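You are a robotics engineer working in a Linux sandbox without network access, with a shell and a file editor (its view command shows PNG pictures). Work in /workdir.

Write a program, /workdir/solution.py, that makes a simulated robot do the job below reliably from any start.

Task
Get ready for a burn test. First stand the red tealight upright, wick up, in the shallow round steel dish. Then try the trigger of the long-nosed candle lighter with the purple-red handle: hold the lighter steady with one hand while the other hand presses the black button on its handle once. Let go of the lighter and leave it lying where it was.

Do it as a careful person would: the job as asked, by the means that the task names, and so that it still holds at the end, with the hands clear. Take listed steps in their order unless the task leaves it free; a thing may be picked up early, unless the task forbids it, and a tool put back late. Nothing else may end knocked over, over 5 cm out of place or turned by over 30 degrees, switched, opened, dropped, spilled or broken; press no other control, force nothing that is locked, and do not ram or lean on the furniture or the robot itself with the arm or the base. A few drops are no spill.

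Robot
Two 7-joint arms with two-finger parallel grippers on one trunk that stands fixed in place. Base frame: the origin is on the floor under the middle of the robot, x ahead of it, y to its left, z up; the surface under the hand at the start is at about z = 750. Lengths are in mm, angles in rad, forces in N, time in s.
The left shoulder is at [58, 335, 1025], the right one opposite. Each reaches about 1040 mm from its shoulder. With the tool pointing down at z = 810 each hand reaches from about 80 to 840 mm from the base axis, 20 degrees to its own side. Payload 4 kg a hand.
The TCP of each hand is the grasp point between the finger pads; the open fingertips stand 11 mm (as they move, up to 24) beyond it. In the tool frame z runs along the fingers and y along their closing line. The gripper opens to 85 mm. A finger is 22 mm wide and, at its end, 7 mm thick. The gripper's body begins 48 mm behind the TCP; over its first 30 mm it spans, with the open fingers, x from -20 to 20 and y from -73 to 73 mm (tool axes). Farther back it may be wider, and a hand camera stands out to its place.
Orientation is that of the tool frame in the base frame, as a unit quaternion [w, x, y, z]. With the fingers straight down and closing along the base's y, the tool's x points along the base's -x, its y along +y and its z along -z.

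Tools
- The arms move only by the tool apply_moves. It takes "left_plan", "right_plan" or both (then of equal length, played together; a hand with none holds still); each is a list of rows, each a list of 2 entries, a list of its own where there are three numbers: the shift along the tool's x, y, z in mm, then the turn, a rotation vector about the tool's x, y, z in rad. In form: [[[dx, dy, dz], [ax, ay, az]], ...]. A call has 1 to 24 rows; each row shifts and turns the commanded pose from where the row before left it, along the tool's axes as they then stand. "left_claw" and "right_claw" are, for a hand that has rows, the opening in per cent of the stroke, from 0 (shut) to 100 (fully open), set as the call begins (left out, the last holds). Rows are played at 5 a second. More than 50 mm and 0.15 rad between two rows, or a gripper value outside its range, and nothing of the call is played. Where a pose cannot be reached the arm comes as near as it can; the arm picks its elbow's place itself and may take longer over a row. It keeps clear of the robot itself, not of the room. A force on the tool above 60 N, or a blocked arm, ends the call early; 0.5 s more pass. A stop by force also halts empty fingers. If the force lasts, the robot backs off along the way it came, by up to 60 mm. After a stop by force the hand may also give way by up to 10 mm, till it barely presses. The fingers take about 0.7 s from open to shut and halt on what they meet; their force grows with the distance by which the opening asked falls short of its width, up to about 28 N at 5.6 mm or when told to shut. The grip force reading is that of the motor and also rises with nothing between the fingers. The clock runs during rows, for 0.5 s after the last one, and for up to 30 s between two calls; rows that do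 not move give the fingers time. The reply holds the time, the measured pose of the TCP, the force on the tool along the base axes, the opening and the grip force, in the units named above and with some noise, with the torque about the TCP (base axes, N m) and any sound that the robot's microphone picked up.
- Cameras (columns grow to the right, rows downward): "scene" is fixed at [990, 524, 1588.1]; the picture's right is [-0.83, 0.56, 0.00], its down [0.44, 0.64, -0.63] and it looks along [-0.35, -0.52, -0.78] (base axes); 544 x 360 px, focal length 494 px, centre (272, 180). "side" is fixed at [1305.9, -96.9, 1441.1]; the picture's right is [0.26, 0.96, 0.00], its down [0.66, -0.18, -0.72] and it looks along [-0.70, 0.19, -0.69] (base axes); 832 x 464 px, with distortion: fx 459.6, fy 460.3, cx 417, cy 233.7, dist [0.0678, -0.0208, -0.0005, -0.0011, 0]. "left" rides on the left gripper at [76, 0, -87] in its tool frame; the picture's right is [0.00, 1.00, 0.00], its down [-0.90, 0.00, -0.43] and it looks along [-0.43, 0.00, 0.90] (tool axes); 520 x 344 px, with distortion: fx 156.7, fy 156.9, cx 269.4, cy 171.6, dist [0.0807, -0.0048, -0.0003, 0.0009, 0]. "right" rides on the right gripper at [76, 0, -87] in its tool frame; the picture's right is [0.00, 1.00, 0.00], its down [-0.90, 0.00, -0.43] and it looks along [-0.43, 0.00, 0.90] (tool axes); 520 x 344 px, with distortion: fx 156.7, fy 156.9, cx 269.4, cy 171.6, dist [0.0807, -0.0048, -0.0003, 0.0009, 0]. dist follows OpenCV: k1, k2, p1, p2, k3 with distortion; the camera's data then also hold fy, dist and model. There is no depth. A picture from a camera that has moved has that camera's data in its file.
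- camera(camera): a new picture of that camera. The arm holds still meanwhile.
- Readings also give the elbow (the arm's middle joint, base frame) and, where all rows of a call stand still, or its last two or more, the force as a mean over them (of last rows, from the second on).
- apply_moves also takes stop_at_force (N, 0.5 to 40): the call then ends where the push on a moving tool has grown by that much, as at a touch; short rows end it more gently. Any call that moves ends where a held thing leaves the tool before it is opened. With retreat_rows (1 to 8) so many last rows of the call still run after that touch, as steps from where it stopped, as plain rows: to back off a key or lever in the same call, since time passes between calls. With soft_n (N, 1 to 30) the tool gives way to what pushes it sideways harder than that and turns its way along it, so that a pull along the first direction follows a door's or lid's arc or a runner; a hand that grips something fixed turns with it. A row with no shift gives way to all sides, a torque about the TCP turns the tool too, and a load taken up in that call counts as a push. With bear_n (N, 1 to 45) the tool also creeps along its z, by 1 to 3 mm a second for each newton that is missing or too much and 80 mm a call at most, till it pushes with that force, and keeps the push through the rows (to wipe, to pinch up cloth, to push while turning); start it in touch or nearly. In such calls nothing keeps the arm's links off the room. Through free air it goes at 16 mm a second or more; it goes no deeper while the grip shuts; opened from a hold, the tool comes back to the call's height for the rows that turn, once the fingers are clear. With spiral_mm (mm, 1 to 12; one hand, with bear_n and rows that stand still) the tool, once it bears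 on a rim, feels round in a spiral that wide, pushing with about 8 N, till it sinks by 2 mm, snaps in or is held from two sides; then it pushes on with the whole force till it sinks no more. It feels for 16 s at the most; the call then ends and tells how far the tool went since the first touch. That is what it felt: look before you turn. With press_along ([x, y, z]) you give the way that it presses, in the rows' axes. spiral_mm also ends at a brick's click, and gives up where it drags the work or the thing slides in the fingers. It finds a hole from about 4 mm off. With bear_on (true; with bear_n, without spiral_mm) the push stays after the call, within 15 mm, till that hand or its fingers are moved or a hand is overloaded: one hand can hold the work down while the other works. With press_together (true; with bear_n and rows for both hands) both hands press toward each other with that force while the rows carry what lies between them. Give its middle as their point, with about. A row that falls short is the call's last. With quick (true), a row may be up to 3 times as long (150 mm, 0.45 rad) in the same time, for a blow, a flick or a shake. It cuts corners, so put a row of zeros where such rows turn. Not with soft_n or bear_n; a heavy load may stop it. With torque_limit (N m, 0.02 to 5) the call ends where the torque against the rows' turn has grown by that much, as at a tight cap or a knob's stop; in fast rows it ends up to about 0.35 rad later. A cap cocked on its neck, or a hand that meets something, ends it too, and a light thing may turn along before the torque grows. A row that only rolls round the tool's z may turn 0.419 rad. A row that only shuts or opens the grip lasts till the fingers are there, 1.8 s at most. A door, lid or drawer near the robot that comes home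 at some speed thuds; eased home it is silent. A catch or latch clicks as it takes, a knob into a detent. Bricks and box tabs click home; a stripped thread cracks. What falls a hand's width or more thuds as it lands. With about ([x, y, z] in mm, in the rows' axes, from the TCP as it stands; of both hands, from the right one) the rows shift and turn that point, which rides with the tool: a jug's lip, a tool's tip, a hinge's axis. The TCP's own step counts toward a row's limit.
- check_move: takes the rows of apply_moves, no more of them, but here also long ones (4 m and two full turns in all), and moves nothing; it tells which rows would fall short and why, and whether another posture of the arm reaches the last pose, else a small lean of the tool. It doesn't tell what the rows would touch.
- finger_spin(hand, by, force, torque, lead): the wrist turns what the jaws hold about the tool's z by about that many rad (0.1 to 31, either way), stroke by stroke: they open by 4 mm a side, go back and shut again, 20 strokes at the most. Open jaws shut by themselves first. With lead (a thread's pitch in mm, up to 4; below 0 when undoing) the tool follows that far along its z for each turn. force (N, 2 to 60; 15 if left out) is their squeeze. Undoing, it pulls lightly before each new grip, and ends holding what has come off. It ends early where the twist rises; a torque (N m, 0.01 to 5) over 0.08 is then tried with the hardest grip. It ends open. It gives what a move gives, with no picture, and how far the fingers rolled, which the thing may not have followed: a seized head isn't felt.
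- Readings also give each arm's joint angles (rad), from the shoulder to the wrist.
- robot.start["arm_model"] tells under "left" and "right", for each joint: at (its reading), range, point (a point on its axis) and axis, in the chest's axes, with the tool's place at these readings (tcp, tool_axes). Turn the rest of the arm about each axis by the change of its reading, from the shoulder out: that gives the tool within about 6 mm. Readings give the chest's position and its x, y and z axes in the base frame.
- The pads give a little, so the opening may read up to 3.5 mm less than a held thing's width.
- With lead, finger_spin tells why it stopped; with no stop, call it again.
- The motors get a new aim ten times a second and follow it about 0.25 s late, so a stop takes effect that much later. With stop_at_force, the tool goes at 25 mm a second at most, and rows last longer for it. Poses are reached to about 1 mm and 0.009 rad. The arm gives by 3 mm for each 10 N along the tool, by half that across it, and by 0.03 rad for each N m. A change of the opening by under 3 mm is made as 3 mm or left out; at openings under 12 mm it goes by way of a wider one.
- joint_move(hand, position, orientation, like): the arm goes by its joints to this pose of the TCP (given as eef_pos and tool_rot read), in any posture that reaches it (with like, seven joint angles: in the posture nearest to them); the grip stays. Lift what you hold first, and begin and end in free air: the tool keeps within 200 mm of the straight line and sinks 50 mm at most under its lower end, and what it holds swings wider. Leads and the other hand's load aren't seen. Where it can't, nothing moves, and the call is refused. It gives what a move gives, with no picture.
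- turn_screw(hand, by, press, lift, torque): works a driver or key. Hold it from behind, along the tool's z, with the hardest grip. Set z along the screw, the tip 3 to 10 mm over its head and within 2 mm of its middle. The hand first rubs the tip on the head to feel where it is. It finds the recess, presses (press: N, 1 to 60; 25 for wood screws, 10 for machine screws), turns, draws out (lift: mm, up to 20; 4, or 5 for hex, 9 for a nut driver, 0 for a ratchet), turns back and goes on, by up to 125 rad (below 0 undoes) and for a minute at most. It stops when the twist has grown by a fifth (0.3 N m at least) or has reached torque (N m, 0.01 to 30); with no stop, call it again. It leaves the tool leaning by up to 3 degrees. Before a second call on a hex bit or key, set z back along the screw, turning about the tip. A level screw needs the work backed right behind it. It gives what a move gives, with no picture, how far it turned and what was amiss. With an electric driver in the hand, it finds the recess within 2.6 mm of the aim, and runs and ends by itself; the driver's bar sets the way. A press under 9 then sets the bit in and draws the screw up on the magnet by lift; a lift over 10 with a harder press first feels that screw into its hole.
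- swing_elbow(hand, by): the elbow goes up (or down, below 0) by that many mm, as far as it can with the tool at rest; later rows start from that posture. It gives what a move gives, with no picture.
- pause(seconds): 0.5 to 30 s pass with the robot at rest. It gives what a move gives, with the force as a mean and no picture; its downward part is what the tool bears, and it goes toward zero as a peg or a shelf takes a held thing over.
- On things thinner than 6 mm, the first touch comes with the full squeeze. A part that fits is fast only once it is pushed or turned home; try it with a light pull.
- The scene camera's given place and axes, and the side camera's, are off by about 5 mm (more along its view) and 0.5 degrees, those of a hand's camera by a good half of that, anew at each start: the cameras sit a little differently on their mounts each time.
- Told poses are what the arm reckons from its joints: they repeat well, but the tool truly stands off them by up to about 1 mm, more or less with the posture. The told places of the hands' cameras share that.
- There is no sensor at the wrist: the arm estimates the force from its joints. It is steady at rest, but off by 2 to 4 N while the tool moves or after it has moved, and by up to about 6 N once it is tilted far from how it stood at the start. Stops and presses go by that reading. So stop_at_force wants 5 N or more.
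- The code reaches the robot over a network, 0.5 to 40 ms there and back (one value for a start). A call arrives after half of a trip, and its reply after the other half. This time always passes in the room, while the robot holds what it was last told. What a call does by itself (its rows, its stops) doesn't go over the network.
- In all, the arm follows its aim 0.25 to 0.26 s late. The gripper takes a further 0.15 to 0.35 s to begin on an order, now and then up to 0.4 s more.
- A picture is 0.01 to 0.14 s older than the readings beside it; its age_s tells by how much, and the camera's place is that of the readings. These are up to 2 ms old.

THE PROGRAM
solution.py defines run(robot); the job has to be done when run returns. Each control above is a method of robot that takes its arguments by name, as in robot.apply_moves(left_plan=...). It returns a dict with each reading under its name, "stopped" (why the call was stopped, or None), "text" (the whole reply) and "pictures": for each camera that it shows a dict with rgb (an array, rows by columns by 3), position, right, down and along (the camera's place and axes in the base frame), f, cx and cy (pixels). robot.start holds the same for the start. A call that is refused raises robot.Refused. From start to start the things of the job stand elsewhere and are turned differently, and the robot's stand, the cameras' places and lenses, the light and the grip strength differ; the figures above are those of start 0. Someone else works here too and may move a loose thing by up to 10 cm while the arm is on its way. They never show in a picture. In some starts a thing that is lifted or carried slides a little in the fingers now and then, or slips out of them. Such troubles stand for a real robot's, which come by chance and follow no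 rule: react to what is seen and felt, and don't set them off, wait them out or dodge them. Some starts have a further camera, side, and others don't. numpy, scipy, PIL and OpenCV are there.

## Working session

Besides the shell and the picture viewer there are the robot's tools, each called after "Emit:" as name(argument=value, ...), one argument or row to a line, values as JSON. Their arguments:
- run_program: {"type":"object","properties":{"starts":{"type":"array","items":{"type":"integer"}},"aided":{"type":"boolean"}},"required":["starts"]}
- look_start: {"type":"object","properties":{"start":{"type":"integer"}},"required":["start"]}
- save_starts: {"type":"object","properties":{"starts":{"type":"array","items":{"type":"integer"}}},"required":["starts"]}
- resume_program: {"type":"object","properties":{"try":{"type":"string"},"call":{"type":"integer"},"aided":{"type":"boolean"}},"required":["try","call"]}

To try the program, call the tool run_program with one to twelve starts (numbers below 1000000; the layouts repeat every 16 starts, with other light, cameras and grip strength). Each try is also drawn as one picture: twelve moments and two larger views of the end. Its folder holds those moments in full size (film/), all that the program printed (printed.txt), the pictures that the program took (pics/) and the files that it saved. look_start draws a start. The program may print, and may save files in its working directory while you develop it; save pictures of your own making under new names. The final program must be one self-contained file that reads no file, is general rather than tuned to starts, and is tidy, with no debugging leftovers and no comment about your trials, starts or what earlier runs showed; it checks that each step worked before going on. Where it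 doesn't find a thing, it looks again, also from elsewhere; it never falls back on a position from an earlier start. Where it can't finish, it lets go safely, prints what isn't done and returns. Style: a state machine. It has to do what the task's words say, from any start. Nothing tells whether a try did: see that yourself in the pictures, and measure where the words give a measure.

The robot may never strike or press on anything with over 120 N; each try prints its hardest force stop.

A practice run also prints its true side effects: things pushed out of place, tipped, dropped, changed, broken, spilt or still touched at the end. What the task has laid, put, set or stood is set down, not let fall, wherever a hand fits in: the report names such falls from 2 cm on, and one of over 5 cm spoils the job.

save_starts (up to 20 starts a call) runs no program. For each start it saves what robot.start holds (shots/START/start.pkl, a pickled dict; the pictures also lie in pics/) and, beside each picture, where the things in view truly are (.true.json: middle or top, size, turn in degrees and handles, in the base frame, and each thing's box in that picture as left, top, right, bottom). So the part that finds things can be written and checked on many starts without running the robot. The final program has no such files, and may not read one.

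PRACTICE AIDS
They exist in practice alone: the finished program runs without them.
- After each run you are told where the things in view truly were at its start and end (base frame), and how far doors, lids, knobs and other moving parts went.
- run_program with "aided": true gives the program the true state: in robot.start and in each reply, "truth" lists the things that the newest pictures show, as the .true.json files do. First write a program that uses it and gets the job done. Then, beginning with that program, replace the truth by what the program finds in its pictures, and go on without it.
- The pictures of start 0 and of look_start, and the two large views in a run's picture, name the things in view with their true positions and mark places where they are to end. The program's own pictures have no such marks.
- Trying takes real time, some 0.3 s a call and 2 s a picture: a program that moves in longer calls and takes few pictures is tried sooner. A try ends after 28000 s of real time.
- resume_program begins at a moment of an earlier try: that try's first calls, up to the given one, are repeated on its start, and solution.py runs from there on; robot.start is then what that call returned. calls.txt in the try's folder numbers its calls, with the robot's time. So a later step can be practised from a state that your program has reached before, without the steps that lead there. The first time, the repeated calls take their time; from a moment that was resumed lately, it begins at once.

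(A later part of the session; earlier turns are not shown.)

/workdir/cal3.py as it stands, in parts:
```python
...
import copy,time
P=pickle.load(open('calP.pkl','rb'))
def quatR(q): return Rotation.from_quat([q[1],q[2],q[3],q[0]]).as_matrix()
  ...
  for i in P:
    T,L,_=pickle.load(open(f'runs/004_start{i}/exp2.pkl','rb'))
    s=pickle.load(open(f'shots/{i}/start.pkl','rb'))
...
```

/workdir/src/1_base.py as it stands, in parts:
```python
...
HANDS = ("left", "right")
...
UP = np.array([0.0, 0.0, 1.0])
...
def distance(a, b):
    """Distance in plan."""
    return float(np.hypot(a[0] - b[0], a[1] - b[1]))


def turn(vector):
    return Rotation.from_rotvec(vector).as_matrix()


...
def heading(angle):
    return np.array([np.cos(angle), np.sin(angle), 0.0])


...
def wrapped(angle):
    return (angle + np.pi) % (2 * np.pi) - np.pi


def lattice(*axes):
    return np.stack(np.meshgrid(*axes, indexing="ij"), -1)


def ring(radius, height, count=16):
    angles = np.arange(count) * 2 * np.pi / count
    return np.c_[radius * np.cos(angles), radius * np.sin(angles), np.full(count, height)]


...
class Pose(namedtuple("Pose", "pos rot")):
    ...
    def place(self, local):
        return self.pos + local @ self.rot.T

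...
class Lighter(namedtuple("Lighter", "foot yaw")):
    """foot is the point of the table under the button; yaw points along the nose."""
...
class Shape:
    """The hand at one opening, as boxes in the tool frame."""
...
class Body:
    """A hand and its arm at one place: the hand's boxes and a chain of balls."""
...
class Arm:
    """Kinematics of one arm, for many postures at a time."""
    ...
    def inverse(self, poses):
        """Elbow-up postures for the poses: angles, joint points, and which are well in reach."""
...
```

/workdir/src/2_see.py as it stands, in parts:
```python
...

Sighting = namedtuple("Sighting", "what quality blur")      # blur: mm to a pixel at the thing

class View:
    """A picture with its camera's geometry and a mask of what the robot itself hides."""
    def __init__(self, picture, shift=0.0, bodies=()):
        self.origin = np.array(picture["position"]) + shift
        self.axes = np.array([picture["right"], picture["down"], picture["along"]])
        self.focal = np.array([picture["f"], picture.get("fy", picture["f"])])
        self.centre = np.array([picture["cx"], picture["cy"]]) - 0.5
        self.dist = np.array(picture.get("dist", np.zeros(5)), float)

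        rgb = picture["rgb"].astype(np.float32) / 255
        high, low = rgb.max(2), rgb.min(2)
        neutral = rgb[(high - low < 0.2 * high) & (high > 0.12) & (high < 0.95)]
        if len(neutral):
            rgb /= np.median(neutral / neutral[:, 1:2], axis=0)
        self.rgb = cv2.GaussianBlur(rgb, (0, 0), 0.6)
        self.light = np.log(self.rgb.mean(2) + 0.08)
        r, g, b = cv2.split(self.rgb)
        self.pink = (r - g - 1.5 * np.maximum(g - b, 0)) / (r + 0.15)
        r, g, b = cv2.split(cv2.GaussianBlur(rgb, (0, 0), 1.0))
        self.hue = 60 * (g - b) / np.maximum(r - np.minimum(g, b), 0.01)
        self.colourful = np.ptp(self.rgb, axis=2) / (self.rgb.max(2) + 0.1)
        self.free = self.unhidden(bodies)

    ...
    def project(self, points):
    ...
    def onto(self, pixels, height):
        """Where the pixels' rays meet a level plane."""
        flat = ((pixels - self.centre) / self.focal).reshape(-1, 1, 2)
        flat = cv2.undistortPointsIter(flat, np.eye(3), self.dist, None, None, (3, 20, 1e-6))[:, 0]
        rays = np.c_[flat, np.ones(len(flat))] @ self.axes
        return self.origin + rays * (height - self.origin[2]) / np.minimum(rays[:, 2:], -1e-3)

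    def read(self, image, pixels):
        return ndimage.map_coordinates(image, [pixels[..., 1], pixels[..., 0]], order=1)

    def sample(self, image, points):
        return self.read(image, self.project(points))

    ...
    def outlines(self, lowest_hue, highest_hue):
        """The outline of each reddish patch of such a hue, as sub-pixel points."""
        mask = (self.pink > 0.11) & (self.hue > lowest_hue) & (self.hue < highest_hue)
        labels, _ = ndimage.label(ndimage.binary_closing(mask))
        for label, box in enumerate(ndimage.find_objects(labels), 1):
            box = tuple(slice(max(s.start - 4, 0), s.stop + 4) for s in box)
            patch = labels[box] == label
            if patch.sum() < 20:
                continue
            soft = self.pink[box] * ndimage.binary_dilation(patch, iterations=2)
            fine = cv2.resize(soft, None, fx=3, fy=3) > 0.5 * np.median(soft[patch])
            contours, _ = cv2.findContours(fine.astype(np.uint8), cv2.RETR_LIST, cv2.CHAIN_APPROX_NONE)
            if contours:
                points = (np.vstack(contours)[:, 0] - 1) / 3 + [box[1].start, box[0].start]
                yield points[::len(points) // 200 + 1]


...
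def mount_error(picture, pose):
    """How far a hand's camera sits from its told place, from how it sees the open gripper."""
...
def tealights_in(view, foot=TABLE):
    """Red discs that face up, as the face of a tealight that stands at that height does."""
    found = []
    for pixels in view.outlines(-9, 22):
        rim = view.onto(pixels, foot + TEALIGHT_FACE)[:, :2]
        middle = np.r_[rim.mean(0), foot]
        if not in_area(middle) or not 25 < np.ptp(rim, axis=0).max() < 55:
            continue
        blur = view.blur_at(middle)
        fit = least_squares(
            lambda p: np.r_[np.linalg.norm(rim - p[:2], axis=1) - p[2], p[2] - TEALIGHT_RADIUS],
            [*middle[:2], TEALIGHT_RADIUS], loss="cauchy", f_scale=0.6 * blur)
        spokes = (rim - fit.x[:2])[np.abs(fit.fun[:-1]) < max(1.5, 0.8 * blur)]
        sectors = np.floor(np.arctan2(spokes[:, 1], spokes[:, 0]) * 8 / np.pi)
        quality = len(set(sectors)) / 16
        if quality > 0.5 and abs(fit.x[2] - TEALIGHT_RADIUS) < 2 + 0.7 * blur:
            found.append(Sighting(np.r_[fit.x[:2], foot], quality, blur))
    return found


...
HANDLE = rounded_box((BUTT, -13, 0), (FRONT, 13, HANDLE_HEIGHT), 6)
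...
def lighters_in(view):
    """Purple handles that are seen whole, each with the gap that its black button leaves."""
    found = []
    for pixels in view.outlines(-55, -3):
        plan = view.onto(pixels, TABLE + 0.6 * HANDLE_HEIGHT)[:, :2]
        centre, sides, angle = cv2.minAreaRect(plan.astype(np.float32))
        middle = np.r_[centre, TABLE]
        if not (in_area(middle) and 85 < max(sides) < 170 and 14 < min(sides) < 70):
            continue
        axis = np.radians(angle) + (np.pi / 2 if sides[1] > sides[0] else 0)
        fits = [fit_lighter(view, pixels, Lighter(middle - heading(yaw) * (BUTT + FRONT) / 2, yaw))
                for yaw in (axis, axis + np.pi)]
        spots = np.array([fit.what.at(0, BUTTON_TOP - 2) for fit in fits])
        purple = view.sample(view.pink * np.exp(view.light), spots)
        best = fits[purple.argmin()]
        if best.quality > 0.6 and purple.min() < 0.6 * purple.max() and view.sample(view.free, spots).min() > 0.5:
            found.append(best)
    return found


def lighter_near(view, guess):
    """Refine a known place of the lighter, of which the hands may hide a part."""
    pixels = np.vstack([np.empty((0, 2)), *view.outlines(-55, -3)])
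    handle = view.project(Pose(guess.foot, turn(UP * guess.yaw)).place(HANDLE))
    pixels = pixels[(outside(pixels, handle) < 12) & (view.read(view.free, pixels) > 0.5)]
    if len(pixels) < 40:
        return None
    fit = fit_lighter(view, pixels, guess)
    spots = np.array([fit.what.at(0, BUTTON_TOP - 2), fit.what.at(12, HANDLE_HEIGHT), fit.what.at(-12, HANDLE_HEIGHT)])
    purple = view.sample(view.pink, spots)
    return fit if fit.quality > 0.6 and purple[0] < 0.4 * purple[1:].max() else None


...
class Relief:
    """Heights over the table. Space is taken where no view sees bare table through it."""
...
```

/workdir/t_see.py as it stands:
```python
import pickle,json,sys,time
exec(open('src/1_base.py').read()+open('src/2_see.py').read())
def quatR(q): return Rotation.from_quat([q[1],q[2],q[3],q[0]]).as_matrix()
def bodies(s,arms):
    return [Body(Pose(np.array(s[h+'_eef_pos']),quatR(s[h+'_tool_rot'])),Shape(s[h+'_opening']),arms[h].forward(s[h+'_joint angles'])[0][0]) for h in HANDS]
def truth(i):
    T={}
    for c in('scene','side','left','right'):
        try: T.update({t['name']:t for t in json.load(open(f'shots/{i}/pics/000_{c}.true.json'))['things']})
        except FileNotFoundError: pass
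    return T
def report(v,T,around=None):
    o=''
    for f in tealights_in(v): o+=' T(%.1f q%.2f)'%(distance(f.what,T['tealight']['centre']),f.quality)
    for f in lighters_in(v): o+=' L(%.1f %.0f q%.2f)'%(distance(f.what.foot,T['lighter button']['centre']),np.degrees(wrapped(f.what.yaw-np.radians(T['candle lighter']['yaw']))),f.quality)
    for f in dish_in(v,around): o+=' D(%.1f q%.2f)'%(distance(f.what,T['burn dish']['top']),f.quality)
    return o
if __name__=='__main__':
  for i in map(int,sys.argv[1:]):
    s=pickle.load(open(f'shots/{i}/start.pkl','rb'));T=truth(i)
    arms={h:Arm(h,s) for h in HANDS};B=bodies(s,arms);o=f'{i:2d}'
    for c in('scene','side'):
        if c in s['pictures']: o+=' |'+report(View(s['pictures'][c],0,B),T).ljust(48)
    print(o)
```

View /workdir/start0/pics/000_side.png

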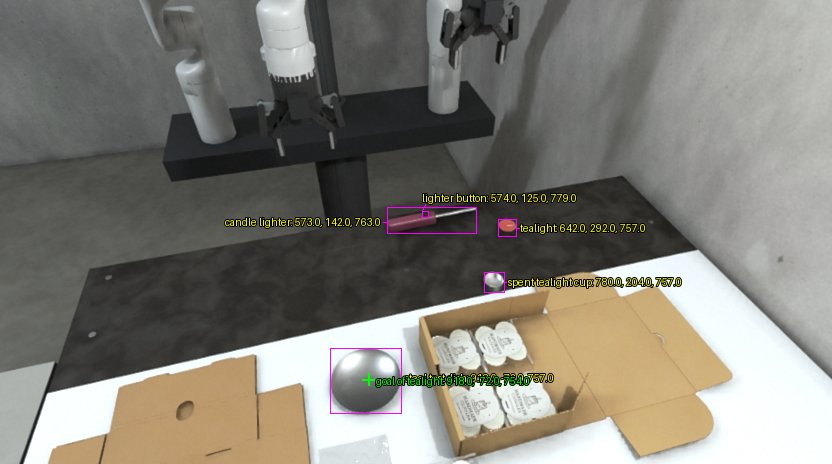

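```bash
cd /workdir && cat > t_hand.py <<'EOF'
import pickle,sys,time
exec(open('t_see.py').read().split("if __name__")[0])
P=pickle.load(open('calP.pkl','rb'))
for i in map(int,sys.argv[1:]):
    s=pickle.load(open(f'shots/{i}/start.pkl','rb'))
    arms={h:Arm(h,s) for h in HANDS}
    T,log,T2=pickle.load(open(f'runs/004_start{i}/exp2.pkl','rb'))
    sh={}
    for k,h in enumerate(HANDS):
        t=time.time()
        sh[h],sc=mount_error(s['pictures'][h],Pose(np.array(s[h+'_eef_pos']),quatR(s[h+'_tool_rot'])))
        print(i,h,np.round(sh[h],1),round(sc,2),'truth',np.round(P[i][6*k:6*k+3],1) if i in P else None,'%.2fs'%(time.time()-t))
    for tag,h,m,pic,op in log:
        if m is None: continue
        pose=Pose(*m); q,pts,ok=arms[h].inverse([pose])
        t=time.time()
        v=View(pic,pose.rot@sh[h],[Body(pose,Shape(op),pts[0])])
        o=report(v,T,None if tag=='park' else np.array(T['burn dish']['top']))
        if tag=='lighter':
            g=Lighter(np.r_[T['lighter button']['centre'][:2],750]+[4,-4,0],np.radians(T['candle lighter']['yaw']+4))
            f=lighter_near(v,g)
            o+=' N'+('(%.1f %.1f q%.2f)'%(distance(f.what.foot,T['lighter button']['centre']),np.degrees(wrapped(f.what.yaw-np.radians(T['candle lighter']['yaw']))),f.quality) if f else 'none')
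        print('   ',tag,h,ok[0],o,'%.2fs'%(time.time()-t))
EOF
python3 t_hand.py 0 1 2
```

```text
0 left [-2.8  2.2  3. ] 0.76 truth [-2.   1.3  3. ] 0.45s
0 right [ 4.   1.2 -2.3] 0.79 truth [ 3.9 -0.5 -3.3] 0.37s
    park left True  T(2.7 q1.00) L(2.2 -0 q0.94) D(29.1 q0.42) 0.14s
    park right True  T(4.3 q1.00) L(3.9 -1 q0.95) D(23.3 q0.53) 0.12s
    tea left True  T(0.3 q1.00) L(0.7 -1 q0.92) 0.11s
    tea left True  T(1.0 q1.00) 0.07s
    tea left True  T(0.6 q0.94) 0.10s
    lighter left True  T(1.4 q1.00) L(0.9 -0 q0.98) N(0.9 -0.4 q0.98) 0.11s
    lighter left True  T(2.3 q1.00) L(1.8 -0 q0.89) D(19.0 q0.52) N(1.8 -0.4 q0.89) 0.12s
    lighter left True  L(0.8 -0 q0.99) D(7.2 q0.52) N(0.8 -0.3 q0.99) 0.13s
    dish left True  D(2.0 q0.78) 0.07s
    tea right True  T(2.1 q1.00) 0.07s
    tea right True  T(0.6 q1.00) 0.07s
    tea right True  T(0.4 q1.00) 0.13s
    lighter right True  T(4.3 q0.62) L(2.4 -1 q1.00) N(2.4 -0.7 q1.00) 0.11s
    lighter right True  T(0.2 q1.00) L(0.9 -1 q0.98) N(0.9 -0.7 q0.98) 0.12s
    lighter right True  T(2.5 q1.00) L(1.1 0 q0.98) N(1.1 0.2 q0.98) 0.13s
    dish right True  D(2.8 q0.77) 0.07s
1 left [-1.8  0.2 -1.3] 0.83 truth [-0.4 -0.  -1.6] 0.37s
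1 right [ 3.3  2.7 -2. ] 0.81 truth [ 3.8  2.7 -1.4] 0.37s
    park left True  T(2.4 q1.00) 0.09s
    park right True  L(1.9 -0 q1.00) D(5.8 q0.47) 0.11s
    tea left True  T(1.3 q1.00) D(2.0 q0.82) 0.07s
    tea left True  T(0.9 q0.94) 0.07s
    tea left True  T(1.8 q1.00) D(19.0 q0.48) 0.07s
    lighter left True  L(1.2 -0 q0.98) D(2.8 q0.67) N(1.2 -0.4 q0.98) 0.12s
    lighter left True  L(2.4 -0 q0.96) D(2.0 q0.46) N(2.4 -0.1 q0.96) 0.12s
    lighter left True  L(4.2 -1 q0.90) N(4.2 -0.7 q0.90) 0.14s
    dish left True  T(1.0 q1.00) D(0.0 q0.81) 0.14s
    tea right True  T(1.4 q1.00) D(4.0 q0.57) 0.07s
    tea right True  T(1.8 q1.00) 0.07s
    tea right True  T(0.9 q1.00) 0.07s
    lighter right True  L(1.2 -0 q0.98) N(1.2 -0.4 q0.98) 0.12s
    lighter right True  L(1.2 -0 q0.98) D(0.0 q0.57) N(1.2 -0.3 q0.98) 0.12s
    lighter right True  L(3.0 -0 q0.97) D(2.0 q0.67) N(3.0 -0.4 q0.97) 0.14s
    dish right True  T(1.1 q1.00) D(0.0 q0.87) 0.07s
2 left [-0.2 -1.5 -2.3] 0.84 truth [ 0.6 -0.9  0.1] 0.36s
2 right [ 3.2  1.2 -1. ] 0.78 truth [ 2.9  0.9 -2.2] 0.37s
    park left True  T(6.1 q1.00) L(5.9 -0 q0.90) D(16.2 q0.90) 0.12s
    park right True  T(5.1 q1.00) L(3.7 -0 q0.98) D(4.2 q0.91) 0.13s
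    tea left True  T(1.5 q1.00) L(2.1 0 q0.89) 0.12s
    tea left True  T(2.9 q1.00) 0.07s
    tea left True  T(0.8 q1.00) L(3.6 -0 q0.87) 0.11s
    lighter left True  T(2.1 q1.00) L(2.3 -0 q0.97) N(2.3 -0.4 q0.97) 0.13s
    lighter left True  T(4.7 q0.94) L(3.5 -0 q1.00) D(4.0 q0.44) N(3.5 -0.5 q1.00) 0.12s
    lighter left True  T(2.0 q0.75) L(1.5 -0 q1.00) D(11.3 q0.44) N(1.5 -0.4 q1.00) 0.12s
    dish left True  D(2.0 q0.92) 0.07s
    tea right True  T(1.2 q1.00) 0.10s
    tea right True  T(1.0 q1.00) 0.11s
    tea right True  T(1.1 q0.88) 0.12s
    lighter right True  T(1.8 q1.00) L(1.6 -0 q1.00) D(0.0 q0.92) N(1.6 -0.0 q1.00) 0.12s
    lighter right True  T(2.2 q0.88) L(0.7 -0 q1.00) N(0.7 -0.2 q1.00) 0.12s
    lighter right True  L(1.1 0 q0.97) D(4.0 q0.53) N(1.1 0.0 q0.97) 0.14s
    dish right True  L(2.1 -0 q0.68) D(2.0 q0.93) 0.11s
```

```bash
cd /workdir && python3 t_hand.py 3 4 5 7 8 9 13 | sed 's/ True//; s/ 0\.[0-9]*s$//' | cut -c1-130
```

```text
3 left [-1.5  1.5  5.8] 0.81 truth [-1.7  1.5  6.6]
3 right [-0.5 -3.   1.3] 0.78 truth [-0.3 -3.7  0. ]
    park left  T(0.6 q1.00) L(0.9 2 q0.97)
    park right  T(2.8 q0.88) L(3.3 1 q0.97)
    tea left  T(0.3 q1.00)
    tea left  T(1.3 q1.00) L(1.0 1 q0.98) D(18.9 q0.49)
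    tea left  T(1.4 q1.00) L(1.1 1 q0.94) D(2.0 q0.47)
    lighter left  T(0.4 q1.00) L(0.7 0 q0.99) N(0.7 0.4 q0.99)
    lighter left  T(1.0 q1.00) L(1.1 1 q1.00) N(1.1 0.5 q1.00)
    lighter left  T(1.2 q1.00) L(1.6 1 q1.00) D(16.1 q0.43) N(1.6 0.5 q1.00)
    tea right  T(2.6 q0.94) L(1.6 0 q0.90)
    tea right  T(1.3 q1.00) L(1.2 0 q1.00)
    tea right  T(0.5 q0.75) L(1.7 -0 q0.91)
    lighter right  T(1.6 q1.00) L(1.5 0 q1.00) N(1.5 0.3 q1.00)
    lighter right  T(0.7 q1.00) L(0.7 0 q1.00) N(0.7 0.2 q1.00)
    lighter right  T(1.4 q0.94) L(1.8 0 q0.91) N(1.8 0.4 q0.91)
    dish right  D(0.0 q0.75)
4 left [-0.2  1.   2.5] 0.82 truth [0.3 1.3 3.5]
4 right [ 6.   1.2 -2. ] 0.85 truth [ 5.2  1.8 -1.7]
    park left  T(4.9 q1.00) L(4.9 1 q0.94)
    park right  L(2.4 0 q0.71)
    tea left  T(1.2 q1.00) D(4.5 q0.75)
    tea left  T(0.8 q0.81)
    tea left  T(1.7 q1.00) D(2.0 q0.46)
    lighter left  T(2.7 q0.81) L(0.9 1 q1.00) D(12.2 q0.56) N(0.9 0.5 q1.00)
    lighter left  L(2.6 1 q0.95) D(16.0 q0.47) N(2.6 0.5 q0.95)
    lighter left  L(0.9 0 q1.00) N(0.9 0.2 q1.00)
    dish left  D(2.8 q0.75)
    tea right  T(1.0 q1.00) D(14.1 q0.77)
    tea right  T(1.2 q1.00)
    tea right  T(2.4 q1.00)
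    lighter right  L(1.1 -0 q0.98) N(1.1 -0.1 q0.98)
    lighter right  L(1.7 -0 q1.00) D(13.4 q0.60) N(1.7 -0.1 q1.00)
    lighter right  L(0.6 -0 q1.00) D(18.1 q0.50) N(0.6 -0.4 q1.00)
    dish right  T(4.1 q1.00) D(2.0 q0.76)
5 left [ 0.8  0.7 -1. ] 0.8 truth [ 0.8  0.4 -2.1]
5 right [ 1.  -1.7  9.5] 0.71 truth [ 0.2 -0.8  9.9]
    park left  T(1.4 q1.00) L(0.3 -0 q0.95) D(3.6 q0.90)
    park right  T(4.1 q1.00) L(4.0 -0 q0.98) D(3.6 q0.91)
    tea left  T(1.7 q1.00) L(0.5 -1 q0.98)
    tea left  T(0.5 q1.00) L(1.3 -1 q0.75)
    tea left  T(1.9 q1.00) L(0.4 -0 q0.81)
    lighter left  T(1.6 q1.00) L(0.1 -1 q1.00) D(2.0 q0.92) N(0.1 -0.5 q1.00)
    lighter left  T(1.2 q1.00) L(1.2 -1 q1.00) D(2.8 q0.89) N(1.2 -0.8 q1.00)
    lighter left  T(2.2 q1.00) L(1.2 -1 q0.99) D(0.0 q0.91) N(1.2 -0.6 q0.99)
    dish left  D(0.0 q0.91)
    tea right  T(1.3 q1.00) D(6.3 q0.67)
    tea right  T(1.8 q1.00) L(2.6 -0 q0.63)
    tea right  T(1.8 q1.00)
    lighter right  T(2.2 q1.00) L(1.7 -0 q1.00) D(2.0 q0.89) N(1.7 -0.0 q1.00)
    lighter right  T(2.5 q1.00) L(3.1 0 q1.00) D(185.5 q0.42) N(3.1 0.0 q1.00)
    lighter right  T(1.1 q1.00) L(0.6 0 q0.97) D(0.0 q0.93) N(0.6 0.0 q0.97)
    dish right  T(4.4 q0.56) L(4.1 -0 q0.88) D(2.0 q0.92)
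7 left [-4.8  1.   1.8] 0.82 truth [-3.6  0.9  1.3]
7 right [-3.5  1.8  5.5] 0.77 truth [-3.3  1.9  6.6]
    park left  T(6.1 q0.75) D(5.8 q0.93)
    park right  L(1.5 1 q0.93) D(3.6 q0.94)
    tea left  T(1.0 q1.00) D(2.8 q0.86)
    tea left  T(0.3 q1.00)
    tea left  T(1.7 q1.00) D(0.0 q0.64)
    lighter left  L(1.6 0 q1.00) D(0.0 q0.57) N(1.6 0.1 q1.00)
    lighter left  L(1.3 -0 q0.98) N(1.3 -0.0 q0.98)
    lighter left  L(2.1 0 q0.66) N(2.1 0.2 q0.66)
    dish left  T(0.8 q1.00) D(0.0 q0.90)
    tea right  T(1.7 q1.00)
    tea right  T(0.5 q0.81)
    tea right  T(1.5 q0.94)
    lighter right  L(1.0 0 q1.00) D(21.5 q0.52) N(1.0 0.0 q1.00)
    lighter right  L(0.5 -0 q1.00) D(8.2 q0.55) N(0.5 -0.3 q1.00)
    lighter right  L(1.8 0 q0.83) N(1.8 0.2 q0.83)
    dish right  T(1.4 q1.00) D(2.0 q0.92)
8 left [0.  4.  2.5] 0.85 truth [ 0.9  3.2 -0.8]
8 right [ 2. -1.  3.] 0.8 truth [ 3.  -1.6  0. ]
    park left  T(1.3 q0.94) D(1.0 q0.86)
    park right  T(8.4 q1.00) L(6.6 3 q0.71) D(9.2 q0.94)
    tea left  T(1.4 q0.94) D(0.0 q0.87)
    tea left  T(1.0 q1.00) D(0.0 q0.88)
    tea left  T(1.5 q1.00) D(2.8 q0.83)
    lighter left  L(1.9 3 q0.83) N(1.9 2.7 q0.83)
    lighter left  L(2.8 -2 q0.63) N(2.8 -1.6 q0.63)
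    lighter left  L(2.1 -3 q0.72) N(2.1 -2.8 q0.72)
    dish left  T(2.4 q0.88) D(0.0 q0.91)
    tea right  T(1.8 q0.94) D(2.0 q0.83)
    tea right  T(0.4 q1.00) D(2.0 q0.78)
    tea right  T(0.6 q0.88) D(2.0 q0.92)
    lighter right  T(3.8 q1.00) L(2.2 2 q0.85) D(4.5 q0.44) N(2.2 2.5 q0.85)
    lighter right  T(2.9 q1.00) L(0.7 3 q0.73) N(0.7 3.1 q0.73)
    lighter right  L(2.9 -1 q0.75) N(2.9 -1.3 q0.75)
    dish right  T(1.5 q1.00) D(2.0 q0.90)
9 left [-5.3 -1.7  0. ] 0.8 truth [-6.1 -0.8  0.6]
9 right [ 1.  -0.7 -0.5] 0.83 truth [-0.7 -0.5  4.1]
    park left  T(5.7 q1.00) L(1.7 -0 q0.96) D(14.3 q0.56)
    park right  L(4.6 -1 q0.91) D(6.3 q0.90)
    tea left  T(1.6 q1.00)
    tea left  T(1.3 q1.00)
    tea left  T(1.5 q1.00)
    lighter left  T(1.2 q1.00) L(1.0 0 q1.00) N(1.0 0.2 q1.00)
    lighter left  T(1.1 q1.00) L(2.0 0 q1.00) N(2.0 0.0 q1.00)
    lighter left  L(1.3 0 q1.00) N(1.3 0.3 q1.00)
    dish left  D(0.0 q0.93)
    tea right  T(1.5 q1.00)
    tea right  T(0.1 q1.00)
    tea right  T(1.4 q1.00)
    lighter right  T(3.6 q0.56) L(0.5 0 q0.76) N(0.5 0.4 q0.76)
    lighter right  T(2.8 q0.88) L(0.3 -0 q0.97) N(0.3 -0.2 q0.97)
    lighter right  T(4.0 q0.94) L(1.4 -0 q0.96) N(1.4 -0.3 q0.96)
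    dish right  D(0.0 q0.92)
13 left [-0.5 -0.2  2. ] 0.78 truth [ 1.  -0.9  0.3]
13 right [ 3.   3.3 -1.2] 0.79 truth [ 3.2  2.9 -2.2]
    park left  T(1.6 q1.00) L(1.3 0 q0.93)
    park right  L(3.8 -0 q0.97) D(4.1 q0.41)
    tea left  T(0.2 q1.00) D(4.0 q0.71)
    tea left 
    tea left  T(1.1 q1.00) L(1.1 0 q0.84) D(4.0 q0.61)
    lighter left  L(0.5 -0 q0.99) N(0.5 -0.0 q0.99)
    lighter left  T(1.0 q1.00) L(1.4 0 q0.90) N(1.4 0.0 q0.90)
    lighter left  T(0.4 q1.00) L(1.0 -0 q1.00) N(1.0 -0.4 q1.00)
    dish left  T(1.2 q1.00) D(0.0 q0.78)
    tea right  T(0.5 q1.00)
    tea right  T(1.6 q1.00)
    tea right  T(1.2 q1.00)
    lighter right  L(1.1 -0 q1.00) D(2.8 q0.55) N(1.1 -0.0 q1.00)
    lighter right  T(2.1 q1.00) L(1.3 -0 q1.00) N(1.3 -0.0 q1.00)
    lighter right  T(4.6 q1.00) L(3.2 -1 q0.74) N(3.2 -0.8 q0.74)
    dish right  T(1.2 q1.00) L(1.8 -2 q0.76) D(0.0 q0.80)
```

```bash
cd /workdir && cat > t_show.py <<'EOF'
import pickle,sys,time
exec(open('t_see.py').read().split("if __name__")[0])
from PIL import Image
ims=[]
for spec in sys.argv[1:]:
    i,tag0,h0,k0=spec.split(',');i=int(i)
    s=pickle.load(open(f'shots/{i}/start.pkl','rb'))
    arms={h:Arm(h,s) for h in HANDS}
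    T,log,T2=pickle.load(open(f'runs/004_start{i}/exp2.pkl','rb'))
    sh,sc=mount_error(s['pictures'][h0],Pose(np.array(s[h0+'_eef_pos']),quatR(s[h0+'_tool_rot'])))
    tag,h,m,pic,op=[l for l in log if l[0]==tag0 and l[1]==h0][int(k0)]
    pose=Pose(*m); q,pts,ok=arms[h].inverse([pose])
    v=View(pic,pose.rot@sh,[Body(pose,Shape(op),pts[0])])
    im=cv2.resize(pic['rgb'],None,fx=3,fy=3,interpolation=cv2.INTER_CUBIC)
    for px in v.outlines(-55,22):
        for p in px: cv2.circle(im,tuple(np.int32(p*3+1)),1,(0,255,0),-1)
    for f in lighters_in(v):
        c=v.project(Pose(f.what.foot,turn(UP*f.what.yaw)).place(HANDLE))
        cv2.polylines(im,[cv2.convexHull(np.int32(c*3+1))],True,(0,255,255),1)
    cs,_=cv2.findContours(cv2.resize(v.free,None,fx=3,fy=3).astype(np.uint8),cv2.RETR_LIST,cv2.CHAIN_APPROX_NONE)
    cv2.polylines(im,cs,True,(255,0,0),1)
    ims.append(im[200:900,400:1200])
    print(T['candle lighter'])
Image.fromarray(np.vstack([np.hstack(ims[k:k+2]) for k in range(0,len(ims),2)])).save('v/a.png')
EOF
python3 t_show.py 8,lighter,left,0 8,lighter,left,1 8,lighter,right,1 13,tea,left,1
```

```text
{'name': 'candle lighter', 'centre': [800.0, -125.0, 763.0], 'size': [205.0, 24.0, 26.0], 'yaw': -153.0, 'tilt': 0, 'foot_top_z': [750.0, 776.0]}
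{'name': 'candle lighter', 'centre': [800.0, -125.0, 763.0], 'size': [205.0, 24.0, 26.0], 'yaw': -153.0, 'tilt': 0, 'foot_top_z': [750.0, 776.0]}
{'name': 'candle lighter', 'centre': [800.0, -125.0, 763.0], 'size': [205.0, 24.0, 26.0], 'yaw': -153.0, 'tilt': 0, 'foot_top_z': [750.0, 776.0]}
{'name': 'candle lighter', 'centre': [652.0, 182.0, 763.0], 'size': [205.0, 24.0, 26.0], 'yaw': 167.0, 'tilt': 0, 'foot_top_z': [750.0, 776.0]}
```

View /workdir/v/a.png

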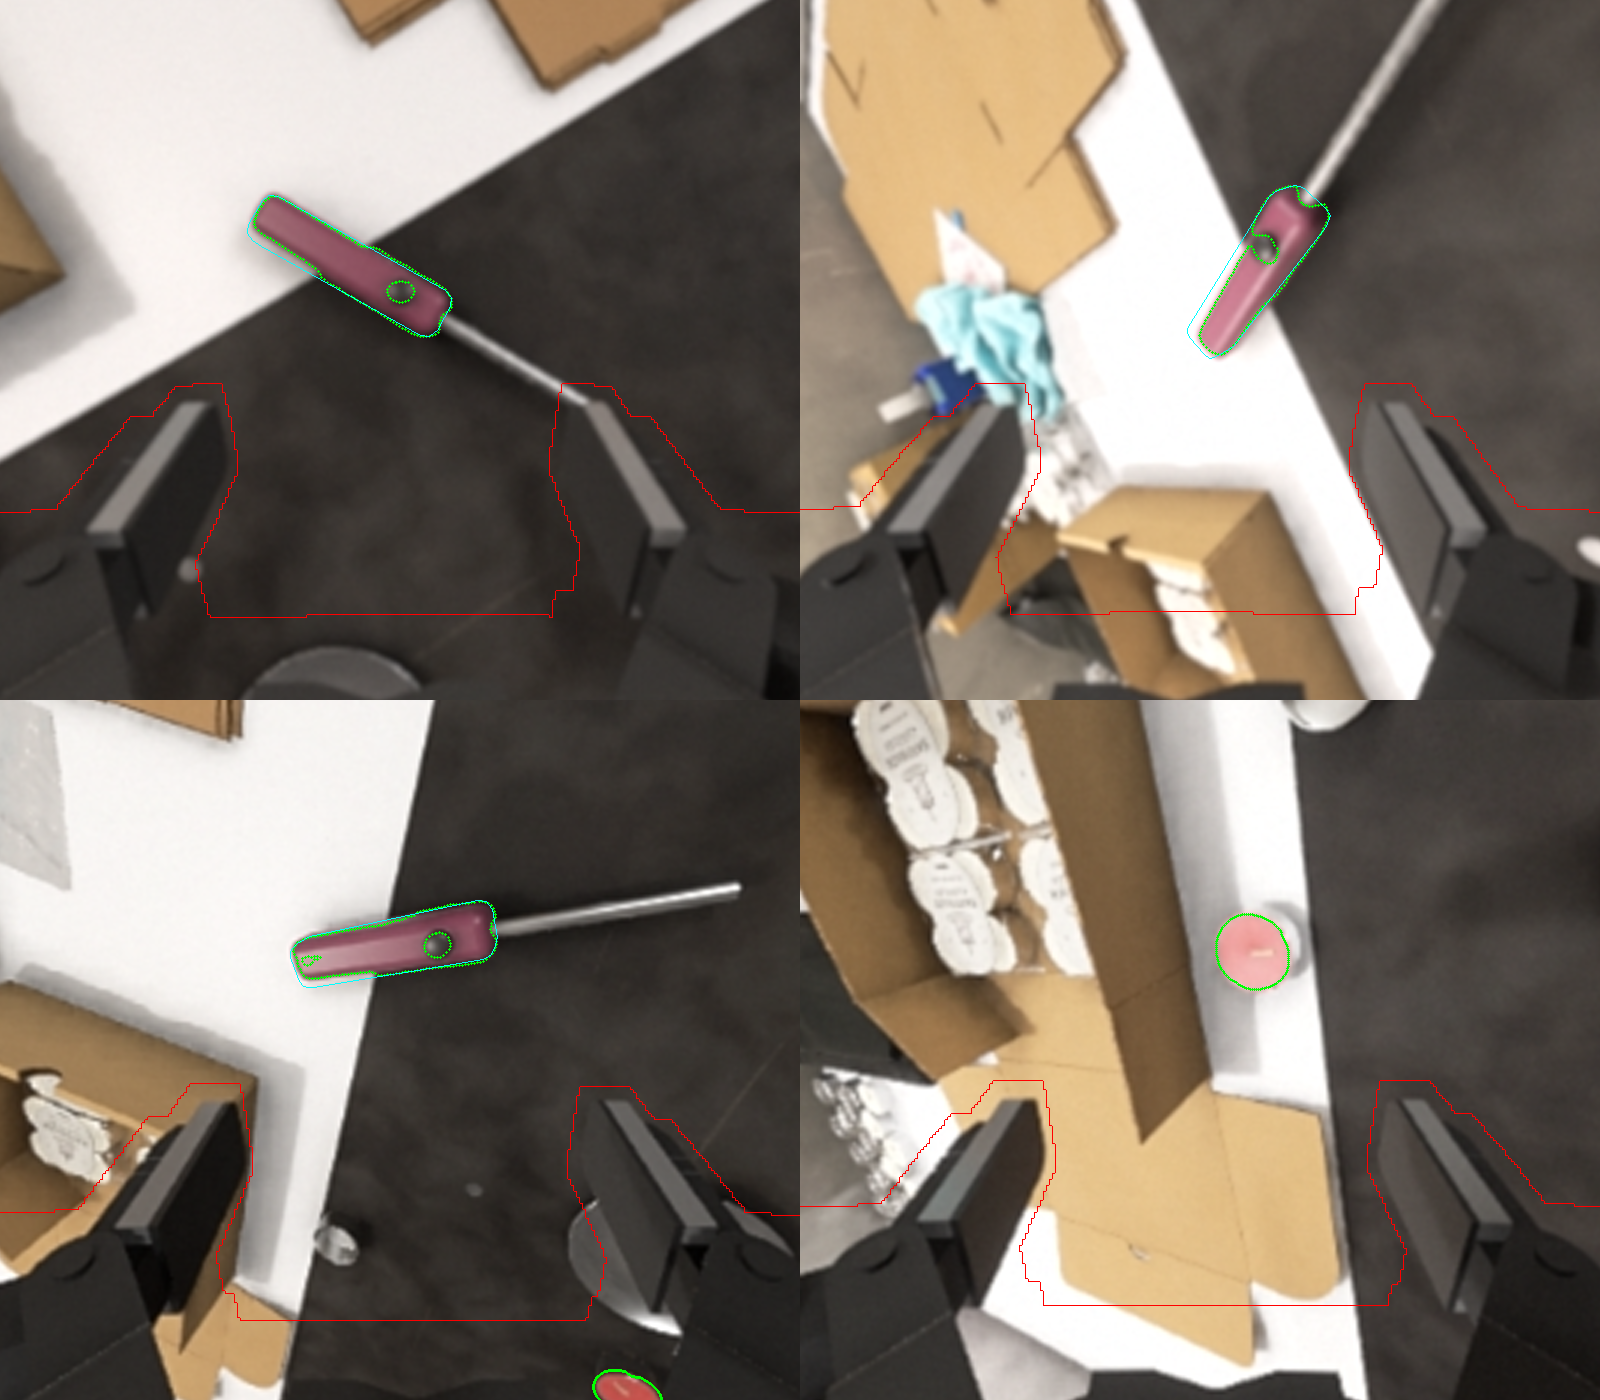

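```bash
cd /workdir && python3 - <<'EOF'
s=open('src/2_see.py').read()
s=s.replace("""        self.pink = (r - g - 1.5 * np.maximum(g - b, 0)) / (r + 0.15)
""","""        self.red = r - g - 1.5 * np.maximum(g - b, 0)
        self.pink = self.red / (r + 0.15)
""")
s=s.replace("soft = self.pink[box] * ndimage","soft = self.red[box] * ndimage")
s=s.replace("purple = view.sample(view.pink * np.exp(view.light), spots)","purple = view.sample(view.red, spots)")
s=s.replace("purple = view.sample(view.pink, spots)","purple = view.sample(view.red, spots)")
open('src/2_see.py','w').write(s)
EOF
cat > t_stat.py <<'EOF'
import pickle,sys,time
src=open('t_see.py').read().split("if __name__")[0]
exec(src)
rows={'T':[],'L':[],'miss':[]}
for i in (0,1,2,3,4,5,7,8,9,13):
    s=pickle.load(open(f'shots/{i}/start.pkl','rb'))
    arms={h:Arm(h,s) for h in HANDS}
    T,log,T2=pickle.load(open(f'runs/004_start{i}/exp2.pkl','rb'))
    sh={h:mount_error(s['pictures'][h],Pose(np.array(s[h+'_eef_pos']),quatR(s[h+'_tool_rot'])))[0] for h in HANDS}
    for tag,h,m,pic,op in log:
        if m is None: continue
        pose=Pose(*m); q,pts,ok=arms[h].inverse([pose])
        v=View(pic,pose.rot@sh[h],[Body(pose,Shape(op),pts[0])])
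        if tag=='tea':
            f=tealights_in(v)
            if len(f)!=1: rows['miss'].append((i,tag,h,len(f)))
            else: rows['T'].append((i,*(pose.rot.T@(f[0].what-np.r_[T['tealight']['centre'][:2],750])),f[0].quality))
        if tag=='lighter':
            f=lighters_in(v)
            if len(f)!=1: rows['miss'].append((i,tag,h,len(f)))
            else:
                y=np.radians(T['candle lighter']['yaw']);d=f[0].what.foot-T['lighter button']['centre']
                rows['L'].append((i,d@heading(y),d@heading(y+np.pi/2),np.degrees(wrapped(f[0].what.yaw-y)),f[0].quality))
np.set_printoptions(precision=2,suppress=True)
for k in 'TL':
    a=np.array(rows[k]);print(k,len(a),'mean',a[:,1:].mean(0),'sd',a[:,1:].std(0),'max',np.abs(a[:,1:]).max(0),'minq',a[:,-1].min())
print(np.array(rows['L'])[np.array(rows['L'])[:,0]==8]);print(rows['miss'])
EOF
python3 t_stat.py; python3 t_see.py $(seq 0 19)
```

```text
T 59 mean [-0.44  0.13 -0.01  0.99] sd [0.85 0.77 0.36 0.04] max [2.61 2.04 0.98 1.  ] minq 0.75
L 54 mean [-0.38  0.17 -0.    0.81] sd [1.29 1.51 0.96 0.15] max [4.73 4.76 3.25 1.  ] minq 0.6012658227848101
[[ 8.    0.64  0.47  2.69  0.78]
 [ 8.    0.81  1.15  2.03  0.66]
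 [ 8.    0.01 -0.47  3.25  0.71]
 [ 8.   -1.22  2.66 -2.74  0.61]]
[(0, 'lighter', 'left', 0), (3, 'lighter', 'right', 0), (4, 'lighter', 'left', 0), (7, 'lighter', 'left', 0), (8, 'lighter', 'left', 0), (8, 'lighter', 'left', 0), (13, 'tea', 'left', 0)]
 0 | T(3.6 q1.00) L(4.5 -1 q0.92) D(4.1 q0.66)       | T(6.4 q1.00) L(4.5 1 q0.98) D(5.4 q0.73)       
 1 | T(11.6 q1.00) L(7.0 0 q1.00) D(6.3 q0.90)       | T(3.0 q1.00) L(3.8 -0 q0.92) D(6.3 q0.83)      
 2 | T(0.3 q1.00) L(1.3 1 q0.71) D(0.0 q0.89)        | T(9.8 q1.00) L(9.9 0 q0.97) D(6.0 q0.93)       
 3 | T(20.0 q1.00) L(19.6 0 q0.93) D(20.0 q0.69)     | T(5.4 q1.00) L(5.3 1 q0.76) D(4.1 q0.67)       
 4 | T(1.0 q1.00) L(3.3 0 q1.00) D(2.8 q0.79)        | T(6.2 q1.00) L(5.2 2 q0.90) D(9.4 q0.68)       
 5 | T(11.5 q1.00) L(11.9 -1 q0.94) D(11.4 q0.92)    | T(2.3 q1.00) L(2.0 0 q0.97) D(7.0 q0.88)       
 6 | T(8.6 q1.00) L(9.9 0 q0.96) D(8.5 q0.81)        | T(7.8 q1.00) L(8.7 2 q0.99) D(3.2 q0.69)       
 7 | T(9.6 q1.00) L(11.4 -1 q0.88) D(9.8 q0.89)      | T(2.1 q1.00) L(1.3 2 q0.81) D(6.1 q0.89)       
 8 | T(4.8 q1.00) L(5.6 3 q0.81) D(6.3 q0.88)        | T(6.1 q1.00) L(4.5 4 q0.64) D(3.2 q0.87)       
 9 | T(13.9 q1.00) L(13.7 0 q0.93) D(11.4 q0.93)     | T(3.4 q1.00) L(2.7 -0 q0.96) D(7.6 q0.88)      
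10 | T(8.7 q1.00) L(8.7 1 q0.92) D(8.1 q0.87)        | T(6.1 q1.00) L(6.6 1 q0.97) D(6.4 q0.84)       
11 | T(9.5 q0.94) L(11.2 1 q0.95) D(9.4 q0.71)       | T(2.7 q0.94) L(1.4 -3 q0.70) D(2.2 q0.58)      
12 | T(8.2 q1.00) L(9.2 0 q0.99) D(4.2 q0.89)        | T(5.5 q1.00) L(5.1 0 q0.67) D(4.2 q0.85)       
13 | T(0.9 q1.00) L(1.6 -0 q0.96) D(2.2 q0.82)       | T(1.7 q1.00) L(1.1 2 q0.72) D(2.2 q0.80)       
14 | T(16.8 q1.00) L(17.2 1 q1.00) D(13.3 q0.92)     | T(2.5 q1.00) L(3.2 -0 q0.64) D(3.6 q0.86)      
15 | T(2.4 q1.00) L(3.1 0 q0.94) D(1.4 q0.82)        | T(8.3 q1.00) L(8.5 -0 q0.96) D(8.1 q0.69)      
16 | T(6.8 q1.00) L(8.4 -1 q1.00) D(4.5 q0.73)       | T(5.5 q1.00) L(5.4 -1 q0.60) D(7.1 q0.73)      
17 | T(6.5 q1.00) L(6.2 1 q0.97) D(6.1 q0.89)        | T(19.0 q1.00) L(16.2 0 q0.98) D(17.0 q0.88)    
18 | T(9.2 q1.00) L(8.5 -0 q0.95) D(3.0 q0.91)       | T(2.0 q1.00) L(2.7 2 q0.62) D(3.0 q0.88)       
19 | T(7.1 q1.00) L(6.2 0 q0.97) D(6.4 q0.69)        | T(14.3 q1.00) L(14.0 2 q0.78) D(12.8 q0.64)    
```

```bash
cd /workdir && python3 - <<'EOF'
s=open('src/2_see.py').read()
old=s[s.index("            soft = self.red[box]"):s.index("            contours, _ = cv2.findContours")]
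new='''            core = ndimage.binary_erosion(patch & (self.pink[box] > 0.5 * np.median(self.pink[box][patch])))
            if not core.any():
                continue
            away, inner = ndimage.distance_transform_edt(~core, return_indices=True)
            share = np.minimum(self.red[box] / self.red[box][tuple(inner)], 1) * (away < 4)
            fine = cv2.resize(share, None, fx=3, fy=3) > 0.5
'''
s=s.replace(old,new)
open('src/2_see.py','w').write(s)
EOF
python3 t_stat.py
cat > t_13.py <<'EOF'
exec(open('t_see.py').read().split("if __name__")[0])
i=13;h='left'
s=pickle.load(open(f'shots/{i}/start.pkl','rb'));arms={h:Arm(h,s)}
T,log,T2=pickle.load(open(f'runs/004_start{i}/exp2.pkl','rb'))
sh=mount_error(s['pictures'][h],Pose(np.array(s[h+'_eef_pos']),quatR(s[h+'_tool_rot'])))[0]
for tag,hh,m,pic,op in log:
    if tag=='tea' and hh==h:
        pose=Pose(*m);v=View(pic,pose.rot@sh)
        c=v.project(np.r_[T['tealight']['centre'][:2],764]).round().astype(int)
        print(pic['rgb'][c[1]+3,c[0]-3],v.rgb[c[1]+3,c[0]-3],v.hue[c[1]+3,c[0]-3],v.pink[c[1]+3,c[0]-3],[ (len(p),np.ptp(v.onto(p,764)[:,:2],axis=0).round(1)) for p in v.outlines(-9,22)])
EOF
python3 t_13.py
```

```text
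T 60 mean [-0.33 -0.01 -0.06  0.98] sd [0.89 0.83 0.38 0.06] max [2.62 2.08 1.05 1.  ] minq 0.6875
L 60 mean [-0.3   0.07  0.05  0.96] sd [1.23 1.07 0.84 0.08] max [4.   2.55 3.33 1.  ] minq 0.6910994764397905
[[ 8.    1.58  0.33  2.31  0.83]
 [ 8.   -1.94  0.65  3.33  0.71]
 [ 8.    0.09  1.78 -1.35  0.77]
 [ 8.    1.07  1.77  2.24  0.85]
 [ 8.    0.31 -0.43  3.04  0.83]
 [ 8.   -1.05  2.49 -1.39  0.79]]
[]
[217 113 109] [0.80008036 0.44661123 0.4538317 ] -1.013146 0.37204129 [(110, array([37.2, 35.5]))]
[243 175 173] [0.88944256 0.6852612  0.71963584] -9.776355 0.19643353 [(188, array([35.3, 25.5]))]
[229 144 134] [0.8483334  0.58509415 0.58228296] 0.2992156 0.25945488 [(87, array([11.4, 16.1])), (104, array([35.7, 35.6]))]
```

```bash
cd /workdir && cat > t_hue.py <<'EOF'
exec(open('t_see.py').read().split("if __name__")[0])
A={'T':[],'L':[]}
def add(v,T):
    y=np.radians(T['candle lighter']['yaw'])
    for k,c,offs in (('T',np.r_[T['tealight']['centre'][:2],764],ring(9,0,8)),('L',np.r_[T['lighter button']['centre'][:2],774],np.outer(np.linspace(-70,-20,8),heading(y)))):
        p=v.project(c+offs)
        if v.read(v.free,p).min()>0.9 and np.median(v.read(v.pink,p))>0.08: A[k].append((np.median(v.read(v.hue,p)),np.median(v.read(v.pink,p))))
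for i in (0,1,2,3,4,5,7,8,9,13):
    s=pickle.load(open(f'shots/{i}/start.pkl','rb'));arms={h:Arm(h,s) for h in HANDS}
    T,log,T2=pickle.load(open(f'runs/004_start{i}/exp2.pkl','rb'))
    sh={h:mount_error(s['pictures'][h],Pose(np.array(s[h+'_eef_pos']),quatR(s[h+'_tool_rot'])))[0] for h in HANDS}
    for tag,h,m,pic,op in log:
        if m is None: continue
        pose=Pose(*m); q,pts,ok=arms[h].inverse([pose]); add(View(pic,pose.rot@sh[h],[Body(pose,Shape(op),pts[0])]),T)
for i in range(20):
    s=pickle.load(open(f'shots/{i}/start.pkl','rb'))
    for c in ('scene','side'): add(View(s['pictures'][c]),truth(i))
for k in A: a=np.array(A[k]);print(k,len(a));print(np.percentile(a,[0,1,5,50,95,99,100],axis=0).T.round(2))
EOF
python3 t_hue.py
```

```text
T 152
[[-28.25 -10.57  -5.75  -0.69   1.24   2.77   3.32]
 [  0.1    0.13   0.2    0.35   0.43   0.45   0.45]]
L 132
[[-53.24 -44.69 -36.33 -26.23 -23.57 -21.53 -16.84]
 [  0.1    0.12   0.16   0.31   0.36   0.37   0.38]]
```

```bash
cd /workdir && sed -i 's/view.outlines(-9, 22)/view.outlines(*RED)/; s/view.outlines(-55, -3)/view.outlines(*PURPLE)/' src/2_see.py && python3 - <<'EOF'
s=open('src/2_see.py').read()
s=s.replace('''Sighting = namedtuple(''','''RED, PURPLE = (-16, 22), (-65, -6)                          # hues of the wax and of the handle

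Sighting = namedtuple(''')
open('src/2_see.py','w').write(s)
EOF
python3 t_stat.py | grep -v '^ *\[\[\? *8\.'
cat > t_rel.py <<'EOF'
exec(open('t_see.py').read().split("if __name__")[0])
from PIL import Image
ims=[]
for i in map(int,sys.argv[2:]):
    s=pickle.load(open(f'shots/{i}/start.pkl','rb'));arms={h:Arm(h,s) for h in HANDS}
    T,log,T2=pickle.load(open(f'runs/004_start{i}/exp2.pkl','rb'))
    sh={h:mount_error(s['pictures'][h],Pose(np.array(s[h+'_eef_pos']),quatR(s[h+'_tool_rot'])))[0] for h in HANDS}
    B={l[1]:Body(Pose(*l[2]),Shape(l[4]),arms[l[1]].inverse([Pose(*l[2])])[1][0]) for l in log if l[0]=='park'}
    V={l[1]:View(l[3],0 if l[2] is None else l[2][1]@sh[l[1]],B.values()) for l in log if l[0] in('park','fixed')}
    l=[l for l in log if l[0]=='tea'][0];p=Pose(*l[2])
    V['tea']=View(l[3],p.rot@sh[l[1]],[Body(p,Shape(l[4]),arms[l[1]].inverse([p])[1][0])])
    row=[]
    for names in (('scene','left','right'),('scene','side','left','right'),('scene','left','right','tea')):
        t=time.time();R=Relief([V[n] for n in names])
        top=V['side'].project(lattice(np.arange(440,1140,2.5),np.arange(-560,560,2.5),[750.])[:,:,0]).astype(np.float32)
        im=cv2.remap([l for l in log if l[1]=='side'][0][3]['rgb'],top[...,0],top[...,1],cv2.INTER_LINEAR)
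        H=cv2.resize(R.height,None,fx=2,fy=2,interpolation=cv2.INTER_NEAREST)
        col=cv2.applyColorMap(np.uint8(H*3),cv2.COLORMAP_JET)[...,::-1]
        im=np.where(H[...,None]>0,im*0.3+col*0.7,im).astype(np.uint8)
        cv2.putText(im,str(i),(5,20),0,0.7,(255,255,0),2);row.append(im)
    ims.append(np.hstack(row))
print(time.time()-t)
Image.fromarray(np.vstack(ims)).save(sys.argv[1])
EOF
python3 t_rel.py v/a.png 0 1 4 8 13
```

```text
T 60 mean [-0.37  0.   -0.05  0.99] sd [0.86 0.81 0.37 0.02] max [2.66 1.86 1.05 1.  ] minq 0.875
L 60 mean [-0.3   0.08  0.06  0.96] sd [1.23 1.07 0.83 0.08] max [4.02 2.55 3.3  1.  ] minq 0.6910994764397905
[]
0.14441394805908203
```

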